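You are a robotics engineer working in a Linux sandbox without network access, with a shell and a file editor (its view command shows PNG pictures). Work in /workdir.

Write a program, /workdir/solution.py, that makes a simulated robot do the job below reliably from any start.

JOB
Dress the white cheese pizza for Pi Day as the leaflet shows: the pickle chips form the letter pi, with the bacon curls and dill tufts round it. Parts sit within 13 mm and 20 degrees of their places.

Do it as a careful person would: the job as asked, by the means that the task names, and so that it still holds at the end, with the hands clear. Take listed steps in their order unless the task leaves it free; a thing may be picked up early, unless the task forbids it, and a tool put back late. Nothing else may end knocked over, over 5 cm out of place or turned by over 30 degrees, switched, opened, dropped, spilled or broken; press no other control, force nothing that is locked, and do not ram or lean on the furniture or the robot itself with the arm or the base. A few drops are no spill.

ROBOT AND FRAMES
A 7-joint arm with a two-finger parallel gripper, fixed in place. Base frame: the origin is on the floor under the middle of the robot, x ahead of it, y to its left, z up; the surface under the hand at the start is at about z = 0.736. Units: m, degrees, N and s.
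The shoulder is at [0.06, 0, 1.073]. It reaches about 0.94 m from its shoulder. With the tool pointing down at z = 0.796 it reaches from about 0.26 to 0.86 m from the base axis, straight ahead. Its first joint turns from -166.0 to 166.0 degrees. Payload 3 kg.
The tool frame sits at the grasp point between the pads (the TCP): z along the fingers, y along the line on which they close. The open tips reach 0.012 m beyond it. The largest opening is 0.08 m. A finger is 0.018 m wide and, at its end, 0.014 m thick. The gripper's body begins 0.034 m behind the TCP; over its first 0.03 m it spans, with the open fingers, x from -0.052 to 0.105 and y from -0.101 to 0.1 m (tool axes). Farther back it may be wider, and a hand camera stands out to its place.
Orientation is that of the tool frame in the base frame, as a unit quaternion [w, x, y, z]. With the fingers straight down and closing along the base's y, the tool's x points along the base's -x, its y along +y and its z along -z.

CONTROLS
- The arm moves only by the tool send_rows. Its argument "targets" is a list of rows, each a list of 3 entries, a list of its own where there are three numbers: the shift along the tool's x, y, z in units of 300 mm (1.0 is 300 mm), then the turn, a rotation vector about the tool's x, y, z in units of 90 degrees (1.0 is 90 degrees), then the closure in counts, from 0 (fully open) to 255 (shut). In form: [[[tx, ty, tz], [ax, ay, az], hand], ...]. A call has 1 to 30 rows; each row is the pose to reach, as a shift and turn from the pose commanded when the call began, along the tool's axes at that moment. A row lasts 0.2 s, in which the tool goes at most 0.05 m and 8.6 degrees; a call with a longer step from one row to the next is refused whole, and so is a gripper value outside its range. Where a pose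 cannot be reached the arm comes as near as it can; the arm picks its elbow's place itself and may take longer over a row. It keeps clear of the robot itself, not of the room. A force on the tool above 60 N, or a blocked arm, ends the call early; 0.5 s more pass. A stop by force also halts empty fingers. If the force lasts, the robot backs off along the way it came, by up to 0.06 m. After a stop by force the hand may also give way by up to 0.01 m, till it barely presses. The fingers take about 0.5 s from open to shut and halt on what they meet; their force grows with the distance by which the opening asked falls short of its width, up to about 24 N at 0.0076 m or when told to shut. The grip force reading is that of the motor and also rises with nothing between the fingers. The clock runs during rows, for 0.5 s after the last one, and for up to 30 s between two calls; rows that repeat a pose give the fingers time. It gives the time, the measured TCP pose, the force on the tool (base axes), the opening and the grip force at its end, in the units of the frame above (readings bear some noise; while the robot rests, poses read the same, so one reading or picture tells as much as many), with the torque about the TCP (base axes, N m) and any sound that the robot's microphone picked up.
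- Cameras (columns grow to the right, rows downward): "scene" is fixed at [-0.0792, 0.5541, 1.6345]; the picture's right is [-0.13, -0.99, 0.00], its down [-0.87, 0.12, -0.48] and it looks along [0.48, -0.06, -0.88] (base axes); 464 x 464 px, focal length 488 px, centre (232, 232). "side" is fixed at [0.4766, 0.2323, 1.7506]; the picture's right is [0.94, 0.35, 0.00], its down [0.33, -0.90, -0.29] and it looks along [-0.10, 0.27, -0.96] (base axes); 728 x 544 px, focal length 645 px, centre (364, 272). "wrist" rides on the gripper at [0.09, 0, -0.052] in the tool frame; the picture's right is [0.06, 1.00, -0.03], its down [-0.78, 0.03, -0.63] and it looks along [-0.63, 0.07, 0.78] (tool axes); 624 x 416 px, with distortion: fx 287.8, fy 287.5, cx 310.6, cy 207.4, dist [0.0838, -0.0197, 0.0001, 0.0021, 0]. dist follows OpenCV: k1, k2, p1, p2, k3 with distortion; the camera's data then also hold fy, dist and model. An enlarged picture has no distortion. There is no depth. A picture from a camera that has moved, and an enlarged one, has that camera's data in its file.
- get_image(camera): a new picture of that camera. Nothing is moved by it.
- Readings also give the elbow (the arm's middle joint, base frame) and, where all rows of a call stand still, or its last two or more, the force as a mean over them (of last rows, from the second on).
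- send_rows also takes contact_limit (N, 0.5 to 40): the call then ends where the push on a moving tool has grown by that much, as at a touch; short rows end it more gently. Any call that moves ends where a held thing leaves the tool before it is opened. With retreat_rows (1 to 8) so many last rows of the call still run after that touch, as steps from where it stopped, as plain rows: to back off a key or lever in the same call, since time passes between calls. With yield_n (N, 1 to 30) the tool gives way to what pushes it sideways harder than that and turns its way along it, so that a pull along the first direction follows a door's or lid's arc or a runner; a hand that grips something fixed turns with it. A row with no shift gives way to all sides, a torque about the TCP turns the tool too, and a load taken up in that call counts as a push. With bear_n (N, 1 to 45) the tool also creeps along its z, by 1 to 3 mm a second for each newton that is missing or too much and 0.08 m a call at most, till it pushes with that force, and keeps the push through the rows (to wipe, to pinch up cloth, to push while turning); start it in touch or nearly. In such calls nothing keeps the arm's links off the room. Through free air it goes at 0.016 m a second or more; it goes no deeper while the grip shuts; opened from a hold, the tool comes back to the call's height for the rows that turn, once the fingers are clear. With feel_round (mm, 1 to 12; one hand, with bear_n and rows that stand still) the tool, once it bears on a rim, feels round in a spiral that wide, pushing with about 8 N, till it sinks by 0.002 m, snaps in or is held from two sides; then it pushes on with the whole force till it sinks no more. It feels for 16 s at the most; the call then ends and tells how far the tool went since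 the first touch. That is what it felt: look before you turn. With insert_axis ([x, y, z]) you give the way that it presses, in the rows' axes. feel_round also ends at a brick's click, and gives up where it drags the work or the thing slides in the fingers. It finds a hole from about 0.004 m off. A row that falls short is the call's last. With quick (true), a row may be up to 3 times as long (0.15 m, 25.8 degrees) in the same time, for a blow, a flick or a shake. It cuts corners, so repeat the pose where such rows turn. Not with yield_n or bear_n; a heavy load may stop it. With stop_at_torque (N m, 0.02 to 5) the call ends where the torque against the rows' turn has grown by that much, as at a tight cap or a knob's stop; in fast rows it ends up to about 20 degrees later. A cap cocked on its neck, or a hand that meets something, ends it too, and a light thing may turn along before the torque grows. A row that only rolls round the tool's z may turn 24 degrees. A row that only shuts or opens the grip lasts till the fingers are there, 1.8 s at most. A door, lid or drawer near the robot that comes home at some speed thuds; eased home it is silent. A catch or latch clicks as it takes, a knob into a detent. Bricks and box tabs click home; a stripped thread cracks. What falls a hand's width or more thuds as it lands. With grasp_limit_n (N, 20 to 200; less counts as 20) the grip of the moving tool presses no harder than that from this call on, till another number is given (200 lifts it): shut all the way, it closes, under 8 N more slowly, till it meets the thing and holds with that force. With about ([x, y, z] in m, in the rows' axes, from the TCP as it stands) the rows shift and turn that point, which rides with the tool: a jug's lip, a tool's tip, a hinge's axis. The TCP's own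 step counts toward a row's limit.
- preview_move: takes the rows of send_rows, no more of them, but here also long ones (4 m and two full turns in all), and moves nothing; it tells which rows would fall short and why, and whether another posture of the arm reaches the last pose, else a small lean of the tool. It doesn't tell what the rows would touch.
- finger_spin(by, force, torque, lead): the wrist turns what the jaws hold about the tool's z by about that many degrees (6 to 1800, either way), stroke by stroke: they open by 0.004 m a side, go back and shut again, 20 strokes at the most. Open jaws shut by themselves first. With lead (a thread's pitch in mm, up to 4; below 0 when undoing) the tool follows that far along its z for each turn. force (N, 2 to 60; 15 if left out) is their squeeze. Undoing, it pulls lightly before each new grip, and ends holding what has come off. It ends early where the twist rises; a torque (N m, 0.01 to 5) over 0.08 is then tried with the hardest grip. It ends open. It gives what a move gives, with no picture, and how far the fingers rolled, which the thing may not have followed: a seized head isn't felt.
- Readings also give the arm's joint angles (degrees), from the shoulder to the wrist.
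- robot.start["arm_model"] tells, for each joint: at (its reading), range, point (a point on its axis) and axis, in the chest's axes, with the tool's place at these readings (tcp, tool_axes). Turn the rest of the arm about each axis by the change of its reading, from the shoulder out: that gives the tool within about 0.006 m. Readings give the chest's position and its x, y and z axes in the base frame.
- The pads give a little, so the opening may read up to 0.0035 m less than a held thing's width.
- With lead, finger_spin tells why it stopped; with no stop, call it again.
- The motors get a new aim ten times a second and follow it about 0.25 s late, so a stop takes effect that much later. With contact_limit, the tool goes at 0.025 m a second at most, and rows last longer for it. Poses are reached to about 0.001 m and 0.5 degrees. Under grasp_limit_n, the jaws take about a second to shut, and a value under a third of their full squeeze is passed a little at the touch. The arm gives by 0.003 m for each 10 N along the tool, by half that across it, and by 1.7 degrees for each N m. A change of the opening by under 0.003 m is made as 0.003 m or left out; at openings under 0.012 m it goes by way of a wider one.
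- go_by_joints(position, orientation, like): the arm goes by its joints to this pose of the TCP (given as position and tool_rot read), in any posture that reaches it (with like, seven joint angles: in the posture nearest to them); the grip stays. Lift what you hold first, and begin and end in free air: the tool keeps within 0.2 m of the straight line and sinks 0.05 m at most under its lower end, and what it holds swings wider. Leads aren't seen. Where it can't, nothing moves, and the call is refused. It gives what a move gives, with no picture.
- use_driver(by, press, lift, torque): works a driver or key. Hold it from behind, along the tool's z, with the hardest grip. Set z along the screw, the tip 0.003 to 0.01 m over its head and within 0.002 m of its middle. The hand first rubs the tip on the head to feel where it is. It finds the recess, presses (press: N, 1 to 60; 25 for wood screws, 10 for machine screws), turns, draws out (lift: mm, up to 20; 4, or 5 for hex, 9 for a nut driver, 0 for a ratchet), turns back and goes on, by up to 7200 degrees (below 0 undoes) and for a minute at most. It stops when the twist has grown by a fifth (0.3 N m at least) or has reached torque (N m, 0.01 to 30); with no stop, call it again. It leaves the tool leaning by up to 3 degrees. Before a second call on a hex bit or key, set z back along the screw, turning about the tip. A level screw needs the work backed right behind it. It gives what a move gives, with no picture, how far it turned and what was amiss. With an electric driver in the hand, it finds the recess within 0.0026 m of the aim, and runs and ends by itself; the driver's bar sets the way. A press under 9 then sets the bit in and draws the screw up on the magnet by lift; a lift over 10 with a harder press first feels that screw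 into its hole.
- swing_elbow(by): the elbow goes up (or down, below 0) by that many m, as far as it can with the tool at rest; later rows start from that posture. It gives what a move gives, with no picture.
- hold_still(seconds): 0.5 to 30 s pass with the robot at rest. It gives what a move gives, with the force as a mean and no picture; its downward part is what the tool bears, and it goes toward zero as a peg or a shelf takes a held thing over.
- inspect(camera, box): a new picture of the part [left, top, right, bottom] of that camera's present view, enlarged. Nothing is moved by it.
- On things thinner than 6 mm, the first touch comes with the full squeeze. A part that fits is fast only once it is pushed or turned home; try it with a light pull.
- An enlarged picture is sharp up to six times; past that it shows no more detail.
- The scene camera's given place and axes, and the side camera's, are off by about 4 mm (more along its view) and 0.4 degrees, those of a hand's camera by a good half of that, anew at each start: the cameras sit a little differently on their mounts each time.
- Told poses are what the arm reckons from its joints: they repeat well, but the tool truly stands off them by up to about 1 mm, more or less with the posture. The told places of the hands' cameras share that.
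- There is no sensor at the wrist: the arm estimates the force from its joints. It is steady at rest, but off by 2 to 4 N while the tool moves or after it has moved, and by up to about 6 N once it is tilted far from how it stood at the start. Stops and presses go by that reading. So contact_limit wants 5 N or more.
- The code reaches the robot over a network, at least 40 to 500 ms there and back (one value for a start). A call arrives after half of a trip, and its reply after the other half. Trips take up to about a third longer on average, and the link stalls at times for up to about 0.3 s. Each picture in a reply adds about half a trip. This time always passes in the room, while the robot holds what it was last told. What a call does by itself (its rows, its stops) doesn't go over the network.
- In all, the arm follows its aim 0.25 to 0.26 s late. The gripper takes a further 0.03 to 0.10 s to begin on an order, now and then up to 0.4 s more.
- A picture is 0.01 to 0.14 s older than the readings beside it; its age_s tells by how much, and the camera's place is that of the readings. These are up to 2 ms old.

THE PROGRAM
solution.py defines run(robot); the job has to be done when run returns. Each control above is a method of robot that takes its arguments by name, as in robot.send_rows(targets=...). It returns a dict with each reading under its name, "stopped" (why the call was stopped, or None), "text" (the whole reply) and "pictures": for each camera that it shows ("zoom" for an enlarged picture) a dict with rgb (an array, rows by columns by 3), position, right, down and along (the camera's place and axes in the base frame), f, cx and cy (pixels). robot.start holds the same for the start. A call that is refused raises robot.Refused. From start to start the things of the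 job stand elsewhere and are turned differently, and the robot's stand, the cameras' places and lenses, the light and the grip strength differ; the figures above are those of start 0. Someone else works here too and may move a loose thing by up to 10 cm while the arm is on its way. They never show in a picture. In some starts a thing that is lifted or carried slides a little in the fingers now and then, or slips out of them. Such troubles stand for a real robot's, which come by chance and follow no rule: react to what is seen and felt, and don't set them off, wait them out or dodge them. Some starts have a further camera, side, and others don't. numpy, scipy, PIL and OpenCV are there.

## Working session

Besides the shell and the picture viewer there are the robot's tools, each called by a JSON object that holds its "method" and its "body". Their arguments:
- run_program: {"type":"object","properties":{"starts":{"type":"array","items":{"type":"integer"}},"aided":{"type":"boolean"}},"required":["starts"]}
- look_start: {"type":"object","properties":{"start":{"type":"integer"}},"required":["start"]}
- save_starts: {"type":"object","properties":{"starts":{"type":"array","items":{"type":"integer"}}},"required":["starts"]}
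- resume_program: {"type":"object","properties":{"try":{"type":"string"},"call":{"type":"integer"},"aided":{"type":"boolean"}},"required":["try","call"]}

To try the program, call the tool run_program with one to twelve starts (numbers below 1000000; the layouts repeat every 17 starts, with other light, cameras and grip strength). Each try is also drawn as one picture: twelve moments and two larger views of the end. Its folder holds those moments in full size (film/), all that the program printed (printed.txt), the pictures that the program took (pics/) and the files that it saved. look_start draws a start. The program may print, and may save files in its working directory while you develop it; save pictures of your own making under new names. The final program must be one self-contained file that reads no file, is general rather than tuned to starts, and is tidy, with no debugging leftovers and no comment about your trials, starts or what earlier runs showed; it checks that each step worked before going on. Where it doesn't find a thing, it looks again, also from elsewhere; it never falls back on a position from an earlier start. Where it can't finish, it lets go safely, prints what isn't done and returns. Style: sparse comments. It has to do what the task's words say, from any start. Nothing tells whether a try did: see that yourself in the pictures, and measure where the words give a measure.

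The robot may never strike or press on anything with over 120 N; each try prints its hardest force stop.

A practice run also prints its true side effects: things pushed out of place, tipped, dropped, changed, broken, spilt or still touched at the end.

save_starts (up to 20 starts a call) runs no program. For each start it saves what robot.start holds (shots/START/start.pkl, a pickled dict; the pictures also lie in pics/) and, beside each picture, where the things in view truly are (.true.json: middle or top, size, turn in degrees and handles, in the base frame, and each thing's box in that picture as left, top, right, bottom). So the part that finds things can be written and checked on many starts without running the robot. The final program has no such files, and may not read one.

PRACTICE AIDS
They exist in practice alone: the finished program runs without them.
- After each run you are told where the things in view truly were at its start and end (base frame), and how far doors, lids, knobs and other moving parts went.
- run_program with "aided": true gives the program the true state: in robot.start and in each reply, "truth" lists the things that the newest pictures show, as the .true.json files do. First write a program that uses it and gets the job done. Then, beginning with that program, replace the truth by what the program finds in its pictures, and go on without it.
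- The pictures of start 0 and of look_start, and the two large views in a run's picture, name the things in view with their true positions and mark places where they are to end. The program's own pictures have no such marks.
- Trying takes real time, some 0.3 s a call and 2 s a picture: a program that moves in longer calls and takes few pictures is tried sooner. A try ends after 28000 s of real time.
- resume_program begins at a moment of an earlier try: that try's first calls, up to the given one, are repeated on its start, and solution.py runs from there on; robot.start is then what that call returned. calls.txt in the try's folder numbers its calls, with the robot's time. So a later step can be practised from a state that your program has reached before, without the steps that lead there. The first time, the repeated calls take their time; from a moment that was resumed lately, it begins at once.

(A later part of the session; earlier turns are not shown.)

```bash
cd /workdir && wc -l src/*.py && cat src/a_core.py src/c_parts.py
```

```text
  147 src/a_core.py
   57 src/b_leaf.py
  224 src/c_parts.py
   94 src/d_plan.py
   80 src/e_pizza.py
  171 src/f_arm.py
  656 src/g_job.py
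   84 src/z_debug.py
 1513 total
"""Dresses the pizza as the leaflet behind it shows.

Places on the table are complex numbers x + iy in the base frame; angles are in degrees.
"""
from contextlib import suppress
from dataclasses import dataclass, replace
from itertools import product

import cv2
import numpy as np
from scipy import ndimage
from scipy.optimize import least_squares, linear_sum_assignment
from scipy.signal import fftconvolve
from scipy.spatial.transform import Rotation

CHIP, CURL, TUFT = 'pickle chip', 'bacon curl', 'dill tuft'
KINDS = (CHIP, CURL, TUFT)
HEIGHT_PER_RADIUS = {CHIP: .66, CURL: 1.16, TUFT: .95}
SYMMETRY = {CHIP: 180, CURL: 360, TUFT: 360}
TABLE = .736
SHOULDER = np.array([.06, 0, 1.073])
UP = np.array([0, 0, 1.])
DEGREES = np.arange(360)


class Trouble(Exception):
    pass


def spin(degrees):
    return np.exp(1j * np.radians(degrees))


def wrap(degrees, period=360):
    return (degrees + period / 2) % period - period / 2


def point(xy, z=0.):
    return np.stack(np.broadcast_arrays(np.real(xy), np.imag(xy), z), -1)


def level(points):
    return points[..., 0] + 1j * points[..., 1]


def bearing(xy):
    return np.angle(xy - level(SHOULDER), deg=True)


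def grid(half, step):
    line = np.arange(-round(half / step), round(half / step) + 1) * step
    return line + 1j * line[:, None]


def polar(radii):
    return np.multiply.outer(spin(DEGREES), radii)


def remap(image, pixels, outside=0):
    maps = pixels.real.astype(np.float32), pixels.imag.astype(np.float32)
    return cv2.remap(image, *maps, cv2.INTER_LINEAR, borderValue=(outside,) * 3)


def blur(image, sigma):
    return cv2.GaussianBlur(np.asarray(image, np.float32), (0, 0), sigma)


def smooth(image, sigma):
    """A blur that does not spread NaN."""
    known = np.isfinite(image)
    return np.where(known, blur(np.nan_to_num(image), sigma) / (blur(known, sigma) + 1e-6), np.float32(np.nan))


def disc(radius):
    return (abs(grid(radius, 1)) <= radius).astype(np.uint8)


def opened(mask, radius):
    return cv2.morphologyEx(mask.astype(np.uint8), cv2.MORPH_OPEN, disc(radius)) > 0


def blobs(mask, smallest, largest=np.inf):
    count, labels, stats, _ = cv2.connectedComponentsWithStats(mask.astype(np.uint8))
    return [labels == i for i in range(1, count) if smallest <= stats[i, cv2.CC_STAT_AREA] <= largest]


def peaks(image, apart, least):
    """Indices of an image's local maxima, the highest first."""
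    tops = (image == ndimage.maximum_filter(image, 2 * apart + 1)) & (image > least)
    found = []
    for index in sorted(zip(*np.nonzero(tops)), key=lambda i: -image[i]):
        if all(abs(np.subtract(index, other)).max() > apart for other in found):
            found.append(index)
    return found


def tones(rgb):
    """Logarithmic brightness, red against green and green against blue."""
    r, g, b = np.moveaxis(np.log(rgb + 4), -1, 0)
    return (r + g + b) / 3, r - g, g - b


def gradient(image):
    return (cv2.Sobel(image, -1, 1, 0) + 1j * cv2.Sobel(image, -1, 0, 1)) / 8


def edges(rgb, sigma, span):
    """Edge strength against that nearby, with the normal's angle doubled."""
    light, red, yellow = tones(blur(rgb, sigma))
    field = np.nan_to_num(sum(gradient(tone) ** 2 for tone in (light, 2 * red, yellow)))
    field /= np.sqrt(abs(field) + 1e-9)
    return field / (blur(abs(field), span) + .01)


class View:
    """A picture with its camera."""

    def __init__(self, picture):
        self.rgb = np.asarray(picture['rgb'], np.float32)
        self.eye = np.array(picture['position'], float)
        self.axes = np.stack([picture[k] for k in ('right', 'down', 'along')], 1)
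        self.focal = picture['f']
        self.centre = np.array([picture['cx'], picture['cy']]) - .5
        self.mount = np.zeros(6)

    def project(self, points):
        turn = Rotation.from_rotvec(self.mount[3:]).as_matrix()
        local = ((points - self.eye) @ self.axes - self.mount[:3]) @ turn
        return local[..., :2] / np.maximum(local[..., 2:], 1e-3) * self.focal + self.centre

    def hit(self, pixel, z):
        """Where the ray through a pixel meets the height z."""
        eye = self.eye + self.axes @ self.mount[:3]
        ray = self.axes @ Rotation.from_rotvec(self.mount[3:]).apply(np.append((pixel - self.centre) / self.focal, 1))
        return complex(level(eye + ray * (z - eye[2]) / ray[2]))

    def sample(self, points):
        """Colours at a 2D array of points; NaN outside the picture."""
        pixels = self.project(points).astype(np.float32)
        rows, columns = pixels.shape[0] // 2, pixels.shape[1] // 2
        stride = np.linalg.norm(pixels[rows, columns] - pixels[rows - 1, columns - 1])
        source = blur(self.rgb, stride / 4) if 2 < stride < 30 else self.rgb
        return cv2.remap(source, pixels, None, cv2.INTER_LINEAR, borderValue=(np.nan,) * 3)

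    def slant(self, spot):
        """How far a point seems to move outward for each metre that it rises."""
        return level(spot - self.eye) / (self.eye[2] - spot[..., 2])


@dataclass(eq=False)
class Part:
    """A topping, or the place for one; z is the surface under it."""
    kind: str
    xy: complex
    z: float
    radius: float
    turn: float = None
    moves: int = 0

    @property
    def height(self):
        return self.radius * HEIGHT_PER_RADIUS[self.kind]

    @property
    def middle(self):
        return point(self.xy, self.z + self.height * np.mean(WALL[self.kind]))


CONTRAST = {CHIP: (-.5, -1.7, 1), CURL: (-.5, 1.5, 0), TUFT: (-1, -1, 0)}
SOFTNESS = {CHIP: .0007, CURL: .0009, TUFT: .002}
RIDGES_PER_RADIUS, COILS_PER_RADIUS, COIL_ENDS_APART = 2.3, 4.15, 108
SURE, LIKELY, FAINT = .55, .4, .33
WALL = {CHIP: (.22, .78), CURL: (.1, .9), TUFT: (.1, .45)}


def likeness(view, part, half, step):
    """Spots round a part, and how well its outline fits at each (up to 1)."""
    spots = part.xy + grid(half + .025, step)
    shade = np.tensordot(CONTRAST[part.kind], tones(view.sample(point(spots, part.middle[2]))), 1)
    sigma = max(SOFTNESS[part.kind] / step, 1)
    slope = np.nan_to_num(gradient(smooth(shade, sigma))) * sigma
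    slope /= abs(slope) + .05
    normals = spin(DEGREES)
    rise = np.ptp(WALL[part.kind]) * part.height / 2
    shift = rise * view.slant(point(part.xy + part.radius * normals, part.middle[2]))
    outline = (part.radius * normals + shift * np.sign((shift / normals).real)) / step
    size = round(.025 / step)
    kernel = np.zeros((2 * size + 1,) * 2, np.complex64)
    np.add.at(kernel, tuple(np.rint([outline.imag, outline.real]).astype(int) + size), normals.conj() / 360)
    return spots, fftconvolve(slope, kernel, 'same').real


def radiance(view, part, spots, step):
    """How well edges radiate from each spot, as a tuft's needles do."""
    rays = grid(part.radius, step) / part.radius
    kernel = -np.sign(rays).conj() ** 2 * (abs(abs(rays) - .72) < .32)
    return fftconvolve(edges(view.sample(point(spots, part.middle[2])), 1, 8), kernel / abs(kernel).sum(), 'same').real


def locate(view, part, reach, step=.0003):
    """The part where it fits best within reach, and how well."""
    spots, fit = likeness(view, part, reach, step)
    fit[abs(spots - part.xy) > reach] = -np.inf
    if part.kind == TUFT:
        # Its soft outline says little about its middle, and fits mere stains half well.
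        return replace(part, xy=spots.flat[np.argmax(fit + 2 * radiance(view, part, spots, step))]), max(fit.max(), 0) ** 2
    return replace(part, xy=spots.flat[fit.argmax()]), fit.max()


def group_shift(view, parts):
    """How far off a group of like parts appears as a whole."""
    places = np.array([part.xy for part in parts])
    spots, fit = likeness(view, replace(parts[0], xy=places.mean()), .2, .0012)
    shifts = grid(.07, .001).ravel()
    cost = abs(shifts / 4) ** 2
    for peak in peaks(fit, 8, SURE):
        cost += np.minimum(abs(spots[peak] - places[:, None] - shifts).min(0), .022) ** 2
    return shifts[cost.argmin()]


def fit_mount(views, parts, reach, slack):
    """Sets the camera's offset on its bracket, and the parts' places, so that all views agree."""
    mount = views[0].mount
    sightings = {}
    shifts = [group_shift(view, parts) for view in views]
    for part in parts:
        found = [(view, *locate(view, replace(part, xy=part.xy + shift), reach)) for view, shift in zip(views, shifts)]
        pixels = [(view, view.project(seen.middle)) for view, seen, fit in found if fit > SURE]
        if len(pixels) > 2:
            sightings[part] = pixels
    if len(sightings) < len(parts) / 2:
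        return False

    def misses(values):
        mount[:] = values[:6]
        result = [values / np.repeat([.004, .005, slack], [3, 3, 1])]
        for part, pixels in sightings.items():
            spots = np.array([view.hit(pixel, part.middle[2] + values[6]) for view, pixel in pixels])
            weights = np.array([1000 / (view.eye[2] - part.z + .1) for view, _ in pixels])
            part.xy = np.average(spots, weights=weights ** 2)
            result.append(((spots - part.xy) * weights).view(float))
        return np.concatenate(result)

    values = least_squares(misses, np.append(mount, 0), loss='soft_l1', x_scale=.003).x
    agreed = np.median(abs(misses(values))) < 5
    for part in parts:
        part.z += values[6]
    return agreed


def ridge_evidence(colours):
    """Strength of a chip's ridges for each degree of turn; colours(spots) takes spots in radii."""
    spots = grid(1, .04)
    inside = abs(spots) < .85
    across = np.multiply.outer(spin(-np.arange(180)), spots[inside]).real
    green = np.log(colours(spots)[..., 1] + 4)
    evidence = np.zeros(180)
    for frequency in (RIDGES_PER_RADIUS, 2 * RIDGES_PER_RADIUS):
        detail = np.nan_to_num(green - blur(green, 7.5 / frequency)) * (1 - (abs(spots) / .85) ** 4)
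        power = abs(np.exp(2j * np.pi * frequency * across) @ detail[inside]) ** 2
        evidence += power / (np.median(power) + 1e-9)
    return evidence


def spiral_fit(colours):
    """The middle of a curl's spiral, and its fit, whose phase tells the turn."""
    spots = grid(.9, .02)
    red = np.log(colours(grid(1.2, .02))[..., 0] + 4)
    detail = np.nan_to_num(smooth(red, 1) - smooth(red, 6))
    spiral = spin(360 * COILS_PER_RADIUS * (1.02 - abs(spots))) * np.sign(-spots) * (abs(abs(spots) - .57) < .25)
    fits = fftconvolve(detail / (blur(abs(detail), 6) + .01), spiral, 'valid') / abs(spiral).sum()
    best = abs(fits).argmax()
    return grid(.3, .02).flat[best], fits.flat[best]


def coil_evidence(seen):
    """For each degree, how well a curl's spiral ends there; the curl may be a little oval."""
    rounded = [lambda spots, dent=dent: seen(spots * (1 - abs(dent)) - dent * spots.conj())
               for dent in (0, *np.outer((.025, .05), spin(DEGREES[::45])).flat)]
    colours = max(rounded, key=lambda colours: abs(spiral_fit(colours)[1]))
    middle, fit = spiral_fit(colours)
    outer, inner = (ndimage.gaussian_filter1d(np.nan_to_num(tones(colours(middle + polar(radii)).mean(1))), span, order=1, mode='wrap')
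                    for radii, span in ((np.linspace(.88, 1.06, 12), 2), (np.linspace(.17, .3, 8), 6)))
    fall = -(outer[1] + .5 * outer[2]) * np.roll(np.hypot(inner[0], inner[1]), COIL_ENDS_APART)
    fall *= np.maximum((np.sign(fit) * spin(-DEGREES)).real, 0) ** 8
    return fall * abs(fit) / (fall.max() + 1e-9)


def fringe(colours, contrast):
    """Angular spectrum of a part's ragged rim, taken round its own middle."""
    rays = polar(np.linspace(.56, 1.44, 45))
    middle = 0
    for _ in range(3):
        shade = smooth(np.tensordot(contrast, tones(colours(middle + rays)), 1), .7)
        body = np.median(np.nan_to_num(shade[:, :6]))
        shade = np.nan_to_num(shade, nan=body)
        ground = ndimage.median_filter(np.median(shade[:, -6:], 1), 15, mode='wrap')[:, None]
        ink = (shade - ground) / np.maximum(body - ground, .2)
        rim = .02 * np.clip((ink[:, 8:-6] - .25) / .2, 0, 1).sum(1)
        clear = ndimage.minimum_filter1d(body - ground[:, 0], 31, mode='wrap') > .5 * np.median(body - ground)
        if clear.any():
            rim = np.interp(DEGREES, DEGREES[clear], rim[clear], period=360)
        middle += 2 * np.mean(rim * spin(DEGREES))
    spectrum = np.fft.rfft(rim)[:40] * np.clip((np.arange(40) - 1) / 8, 0, 1)
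    return spectrum / (np.linalg.norm(spectrum) + 1e-9)


def needle_evidence(colours, sample):
    """For each degree, how well a tuft's needles match those of a sample that is turned so far."""
    def detail(rgb):
        shade = np.tensordot((-.5, -1, .4), tones(rgb), 1)
        fine = np.nan_to_num(smooth(shade, .7) - smooth(shade, 4))
        return fine / (blur(abs(fine), 6) + .1)

    seen, spots = detail(colours(grid(1.5, .03))), grid(40, 1)
    rays = remap(detail(sample(.03 * spots)), polar(np.arange(18, 37)) - spots[0, 0])
    rays -= ndimage.gaussian_filter1d(rays, 25, 0, mode='wrap')
    patterns = (remap(rays, abs(spots) - 18 + 1j * ((np.angle(spots, deg=True) - turn) % 360)) for turn in DEGREES)
    return np.array([cv2.matchTemplate(seen, pattern, cv2.TM_CCORR_NORMED).max() for pattern in patterns])


def clear_peak(evidence, lead, rival):
    """The turn with most evidence, if it leads all other turns and a rival value by a factor."""
    apart = abs(wrap(np.arange(len(evidence)) - evidence.argmax(), len(evidence)))
    return float(evidence.argmax()) if evidence.max() > lead * max(evidence[apart > 15].max(), rival) else None


def complexion(view, part):
    """Logarithmic colours of a part's core, rim and near side."""
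    spots = grid(1, .1)
    top = view.sample(point(part.xy + part.radius * spots, part.z + .7 * part.height))
    near = -np.sign(view.slant(part.middle)) * spin(40 * spots.real)
    side = view.sample(point(part.xy + .9 * part.radius * near, part.z + part.height * (.45 + .15 * spots.imag)))
    return np.log(4 + np.array([top[abs(spots) < .35].mean(0), top[abs(abs(spots) - .55) < .15].mean(0), side.mean((0, 1))]))


def kind_by_colour(colours, white):
    red, green, _ = colours[:2].mean(0) - np.log(4 + white)
    return CURL if red - green > .27 else CHIP if red > -.65 else TUFT


@dataclass
class Board:
    xy: complex
    size: complex
    turn: float
    white: np.ndarray

    def depth(self, xy):
        """How far spots lie inside the edge."""
        local = (xy - self.xy) * spin(-self.turn)
        return np.minimum(self.size.real / 2 - abs(local.real), self.size.imag / 2 - abs(local.imag))


def find_boards(view, centre, z):
    """White rectangles that lie flat within reach, each with how well it fills its frame."""
    step = .002
    spots = centre + grid(.36, step)
    rgb = view.sample(point(spots, z))
    _, red, yellow = tones(rgb)
    warmth = smooth(red + yellow, .7)
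    for threshold in np.arange(0, .7, .04):
        mask = opened(warmth < threshold, 2).astype(np.uint8)
        for contour in cv2.findContours(mask, cv2.RETR_EXTERNAL, cv2.CHAIN_APPROX_SIMPLE)[0]:
            middle, size, turn = cv2.minAreaRect(contour)
            board = Board(spots[0, 0] + step * complex(*middle), step * complex(*size), turn, None)
            if min(size) * step < .07 or max(size) * step > .34 or abs(board.xy - level(SHOULDER)) > .9:
                continue
            fill = cv2.contourArea(contour) / np.prod(size)
            if fill > .84:
                yield fill, replace(board, white=np.nanmedian(rgb[board.depth(spots) > 0], 0))
```

```bash
cd /workdir && cat src/f_arm.py src/d_plan.py
```

```text
GENTLE, UNLIMITED = 20, 200
FINGER_REACH, FINGER_HALF_WIDTH, FINGER_THICKNESS = .012, .009, .014
HAND = np.array([(x, side * y, z) for x, y in ((-.052, 0), (-.052, .04), (-.042, .07), (-.032, .101), (0, .101),
                                               (.032, .101), (.07, .07), (.105, .045), (.105, 0))
                 for side in (-1, 1) for z in (-.034, -.065, -.095)])


def pose(xy, z, yaw, tilt=0.):
    """At a yaw equal to the bearing the camera is on the robot's side, and a tilt leans the fingers away from it."""
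    return np.array([xy.real, xy.imag, z, yaw, tilt])


def attitude(yaw, tilt):
    return Rotation.from_euler('ZY', [yaw, 180 - tilt], degrees=True).as_matrix()


def backed(at, height):
    """A pose drawn back along the fingers, till it is so much higher."""
    axis = attitude(*at[3:])[:, 2]
    return at + np.append(axis * height / axis[2], [0, 0])


def hand_points(at):
    return at[:3] + HAND @ attitude(*at[3:]).T


def reach_left(at):
    """How much further the arm could stretch."""
    axis = attitude(*at[3:])[:, 2]
    wrist = at[:3] - .207 * axis - SHOULDER
    return .709 - np.hypot(wrist @ axis, np.linalg.norm(np.cross(wrist, axis)) - .088)


def closure(width):
    return int(np.clip(round(255 * (1 - width / .08)), 0, 255))


class Arm:
    def __init__(self, robot):
        self.robot = robot
        self.hand = 0
        self.grip_limit = UNLIMITED
        self.page = None
        self.mount = np.zeros(6)
        self.note(robot.start)
        self.camera = View(robot.start['pictures']['wrist'])
        self.camera_place = (self.camera.eye - self.pose[:3]) @ self.axes
        self.camera_axes = self.axes.T @ self.camera.axes

    def note(self, reply):
        self.reply = reply
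        self.axes = Rotation.from_quat(np.roll(reply['tool_rot'], -1)).as_matrix()
        position = np.array(reply['position'], float)
        yaw, pitch, _ = Rotation.from_matrix(self.axes @ attitude(0, 0)).as_euler('ZYX', degrees=True)
        about = bearing(level(position)) - reply['joint angles'][6]
        self.pose = np.append(position, [about + wrap(yaw - about), -pitch])

    def room(self, at):
        """What is left of the arm's reach and of the distance to the leaflet."""
        return min(reach_left(at), self.page.distance(hand_points(at)).min() - .012 if self.page else 1)

    def is_at(self, goal):
        return np.linalg.norm((self.pose - goal)[:3]) < .004 and np.linalg.norm((self.pose - goal)[3:]) < 2.5

    def route(self, goal, step):
        def line(a, b, length):
            count = max(np.linalg.norm((b - a)[:3]) / length, np.linalg.norm((b - a)[3:]) / 8, 1)
            return list(np.linspace(a, b, int(np.ceil(count)) + 1)[1:])

        path = [self.pose]
        for at in line(self.pose, goal, step)[:-1]:
            for _ in range(20):
                if at[2] < TABLE + .055 or self.room(at) > -.007:
                    break
                at[:3] -= point(.003 * spin(bearing(level(at))))
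            path += line(path[-1], at, .048)
        return path[1:] + line(path[-1], goal, .048) + [goal]

    def send(self, steps, **options):
        """Runs (pose, closure) steps; False if the robot ended them early."""
        for first in range(0, len(steps), 30):
            batch = steps[first:first + 30]
            rows = [[((at - self.pose)[:3] @ self.axes / .3).tolist(),
                     (Rotation.from_matrix(self.axes.T @ attitude(*at[3:])).as_rotvec(degrees=True) / 90).tolist(), hand]
                    for at, hand in batch]
            self.note(self.robot.send_rows(targets=rows, grasp_limit_n=self.grip_limit, **options))
            if self.reply['stopped'] or not self.is_at(batch[-1][0]):
                return False
        return True

    def go(self, goal, step=.04):
        for _ in range(5):
            before = self.pose
            if self.send([(at, self.hand) for at in self.route(goal, step)]):
                return
            if np.linalg.norm(self.reply['contact_force']) > 12:
                self.send([(at, self.hand) for at in self.route(before, .01)[:3]])
                raise Trouble('the hand met something')
        if not self.is_at(goal):
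            raise Trouble('the arm did not get where it had to')

    def feel(self, goal, step):
        """Creeps to a pose; True where it meets something on the way, twice alike."""
        start, last = self.pose, np.inf
        for _ in range(5):
            self.send([(at, self.hand) for at in self.route(goal, step)], contact_limit=5)
            if not self.reply['stopped'] or abs(self.pose[2] - goal[2]) < .001:
                return not self.is_at(goal)
            if abs(self.pose[2] - last) < .0008:
                break
            last = self.pose[2]
            self.go(self.pose + (start - goal) * .005 / (start - goal)[2])
        return True

    def swing(self, goal):
        """Goes by joints into the posture with the elbow on top; for high poses only."""
        side = float(bearing(level(goal)))
        quaternion = np.roll(Rotation.from_matrix(attitude(*goal[3:])).as_quat(), 1)
        try:
            self.note(self.robot.go_by_joints(position=goal[:3].tolist(), orientation=quaternion.tolist(),
                                              like=[side, 0, 0, 120, 0, 60, side - float(goal[3])]))
        except self.robot.Refused:
            pass
        self.go(goal)

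    def rise(self, z):
        if self.pose[2] < z - .005:
            self.go(backed(self.pose, z - self.pose[2]), step=.01)

    def set_hand(self, width):
        self.hand = closure(width)
        if not self.send([(self.pose, self.hand)] * 3):
            self.note(self.robot.hold_still(seconds=.5))

    def facing(self, target, eye, yaw, off_axis=27):
        """The pose that has the camera at eye and the target clear of the fingers."""
        sight = target - eye
        tilt = np.degrees(np.arctan2((level(sight) * spin(-yaw)).real, -sight[2])) - off_axis
        return np.append(eye - attitude(yaw, tilt) @ self.camera_place, [yaw, tilt])

    def look(self, points=None):
        """A wrist picture, enlarged to the given points."""
        size = np.array(self.camera.rgb.shape[1::-1])
        low, high = np.zeros(2), size
        if points is not None:
            self.camera.eye = self.pose[:3] + self.axes @ self.camera_place
            self.camera.axes = self.axes @ self.camera_axes
            pixels = self.camera.project(points.reshape(-1, 3))
            low = np.clip(pixels.min(0), 0, size - 40)
            high = np.clip(pixels.max(0), low + 40, size)
        view = View(self.robot.inspect(camera='wrist', box=[int(v) for v in (*low, *high)])['pictures']['zoom'])
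        view.mount = self.mount
        return view

    def look_round(self, xy, z, radius):
        return self.look(point(xy + polar(radius), z))

    def touch(self, xy, z):
        """The height of the hard surface near z."""
        self.hand = 240
        at = pose(xy, z + FINGER_REACH, self.pose[3])
        self.go(pose(xy, self.pose[2], at[3]))
        self.go(backed(at, .018), step=.02)
        met, height = self.feel(backed(at, -.028), .0008), self.pose[2] - FINGER_REACH
        self.rise(z + .07)
        self.hand = 0
        if not met:
            raise Trouble('the board could not be felt')
        return height


PLAN_PANEL = (.82, .21)
STEP_ICONS = ((.623, .854), (.946, .854), (.303, .41))
NOTCH_PAST_END = 7


def read_order(view, page):
    """The kinds in the order of the icons on the leaflet's steps."""
    colours = [view.sample(page.at(page.share(*icon) + grid(.005, .001))).mean((0, 1)) for icon in STEP_ICONS]
    curl = tones(np.array(colours))[1].argmax()
    chip = max(set(range(3)) - {curl}, key=lambda i: colours[i][1])
    return [CURL if i == curl else CHIP if i == chip else TUFT for i in range(3)]


class Plan:
    """The drawing "from above": the crust's outline and the places, in pizza radii."""

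    def __init__(self, view, page):
        self.view, self.page = view, page
        self.centre, self.scale = page.share(*PLAN_PANEL), page.size.real / 8
        spots = grid(1.3, .01)
        yellow = blur(np.nan_to_num(tones(self.colours(spots))[2]), 1.5)
        paper, dough = np.median(yellow[abs(abs(spots) - 1.2) < .05]), np.median(yellow[abs(spots) < .8])
        drawn = ndimage.binary_fill_holes(yellow > .6 * paper + .4 * dough)
        discs = [b for b in blobs(opened(drawn, 10), 2e4, 4.5e4) if b[len(b) // 2, len(b) // 2]]
        if not discs:
            raise Trouble('no plan was found on the leaflet')
        self.centre += self.scale * spots[discs[0]].mean()
        self.scale *= .01 * np.sqrt(discs[0].sum() / np.pi)

        rays = polar(np.linspace(.93, 1.07, 100))
        rise = ndimage.gaussian_filter(self.colours(rays)[..., 2], (.5, 3), order=(0, 1), mode=('wrap', 'nearest'))
        rim = ndimage.median_filter(abs(rays[0])[np.nan_to_num(rise).argmax(1)], 3, mode='wrap')
        self.outline = ndimage.gaussian_filter1d(rim / rim.mean(), .7, mode='wrap')
        self.scale *= rim.mean()
        self.places = self.read_places()
        if {p.kind for p in self.places} != set(KINDS):
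            raise Trouble('the plan on the leaflet could not be read')
        self.ridges = sum(map(ridge_evidence, self.glyphs(CHIP))).argmax()
        rims = {kind: np.mean([fringe(glyph, (-1, 0, 0)) for glyph in self.glyphs(kind)], 0) for kind in (CURL, TUFT)}
        self.notch = np.fft.irfft(1j * rims[CURL], 360).argmin() - NOTCH_PAST_END
        self.fringe, self.first_tuft = rims[TUFT], None

    def colours(self, spots):
        return self.view.sample(self.page.at(self.centre + self.scale * spots))

    def read_places(self):
        step = .003
        spots = grid(.8, step)
        rgb = blur(np.nan_to_num(self.colours(spots)), 1)
        dough = np.median(rgb[abs(spots) < .8], 0)
        yellow = tones(rgb / dough * 150)[2]
        ink = ndimage.binary_fill_holes(rgb[..., 0] < .75 * dough[0]) & (abs(spots) < .8)
        depth = blur(ndimage.distance_transform_edt(ink), 1) * step
        places, cores = [], {}
        for peak in peaks(depth, 20, .045):
            reach = abs(spots - spots[peak]) / depth[peak]
            green = np.median(yellow[reach < .7]) > .05
            body = ink & (reach < (1.06 if green else 1.45))
            places.append(Part(CHIP, spots[body].mean(), 0, step * np.sqrt(body.sum() / np.pi)))
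            if not green:
                cores[places[-1]] = rgb[abs(reach - .4) < .1].mean() / rgb[abs(reach - .7) < .12].mean()
        # Both dark glyphs are rings; the tuft's has the paler core.
        for place, core in cores.items():
            place.kind = TUFT if 2 * core > min(cores.values()) + max(cores.values()) else CURL
        return places

    def glyphs(self, kind):
        return [lambda spots, p=p: self.colours(p.xy + p.radius * spots) for p in self.places if p.kind == kind]

    def turn_evidence(self, kind, colours):
        """How well a part fits its glyph and the glyph's mirror image, for each degree of turn."""
        if kind == CHIP:
            return np.outer([1, 0], np.roll(ridge_evidence(colours), -self.ridges))
        if kind == CURL:
            return np.roll([coil_evidence(colours), coil_evidence(lambda spots: colours(spots.conj()))], -self.notch, 1)
        return np.fft.irfft(fringe(colours, (-.3, -1, .8)) * [self.fringe.conj(), self.fringe], 360) * 180

    def turn(self, kind, tops):
        """A part's turn against its glyph, from its colours in some views; None if unclear or not upright."""
        if kind == TUFT and self.first_tuft:
            fits = needle_evidence(tops[-1], self.first_tuft)
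            return clear_peak(fits, 1.2, .38)
        evidence = [self.turn_evidence(kind, top) for top in tops]
        for top, (upright, mirrored) in zip(tops, evidence) if kind != CHIP else ():
            if upright.max() > max(.56 if kind == TUFT else .46, mirrored.max() + .1):
                if kind == TUFT and upright.max() > .6:
                    self.first_tuft = lambda spots: top(spots * spin(upright.argmax()))
                return float(upright.argmax())
        if kind != CHIP and len(tops) < 3:
            return None
        upright, mirrored = sum(evidence)
        return clear_peak(upright, 1.15, mirrored.max())
```

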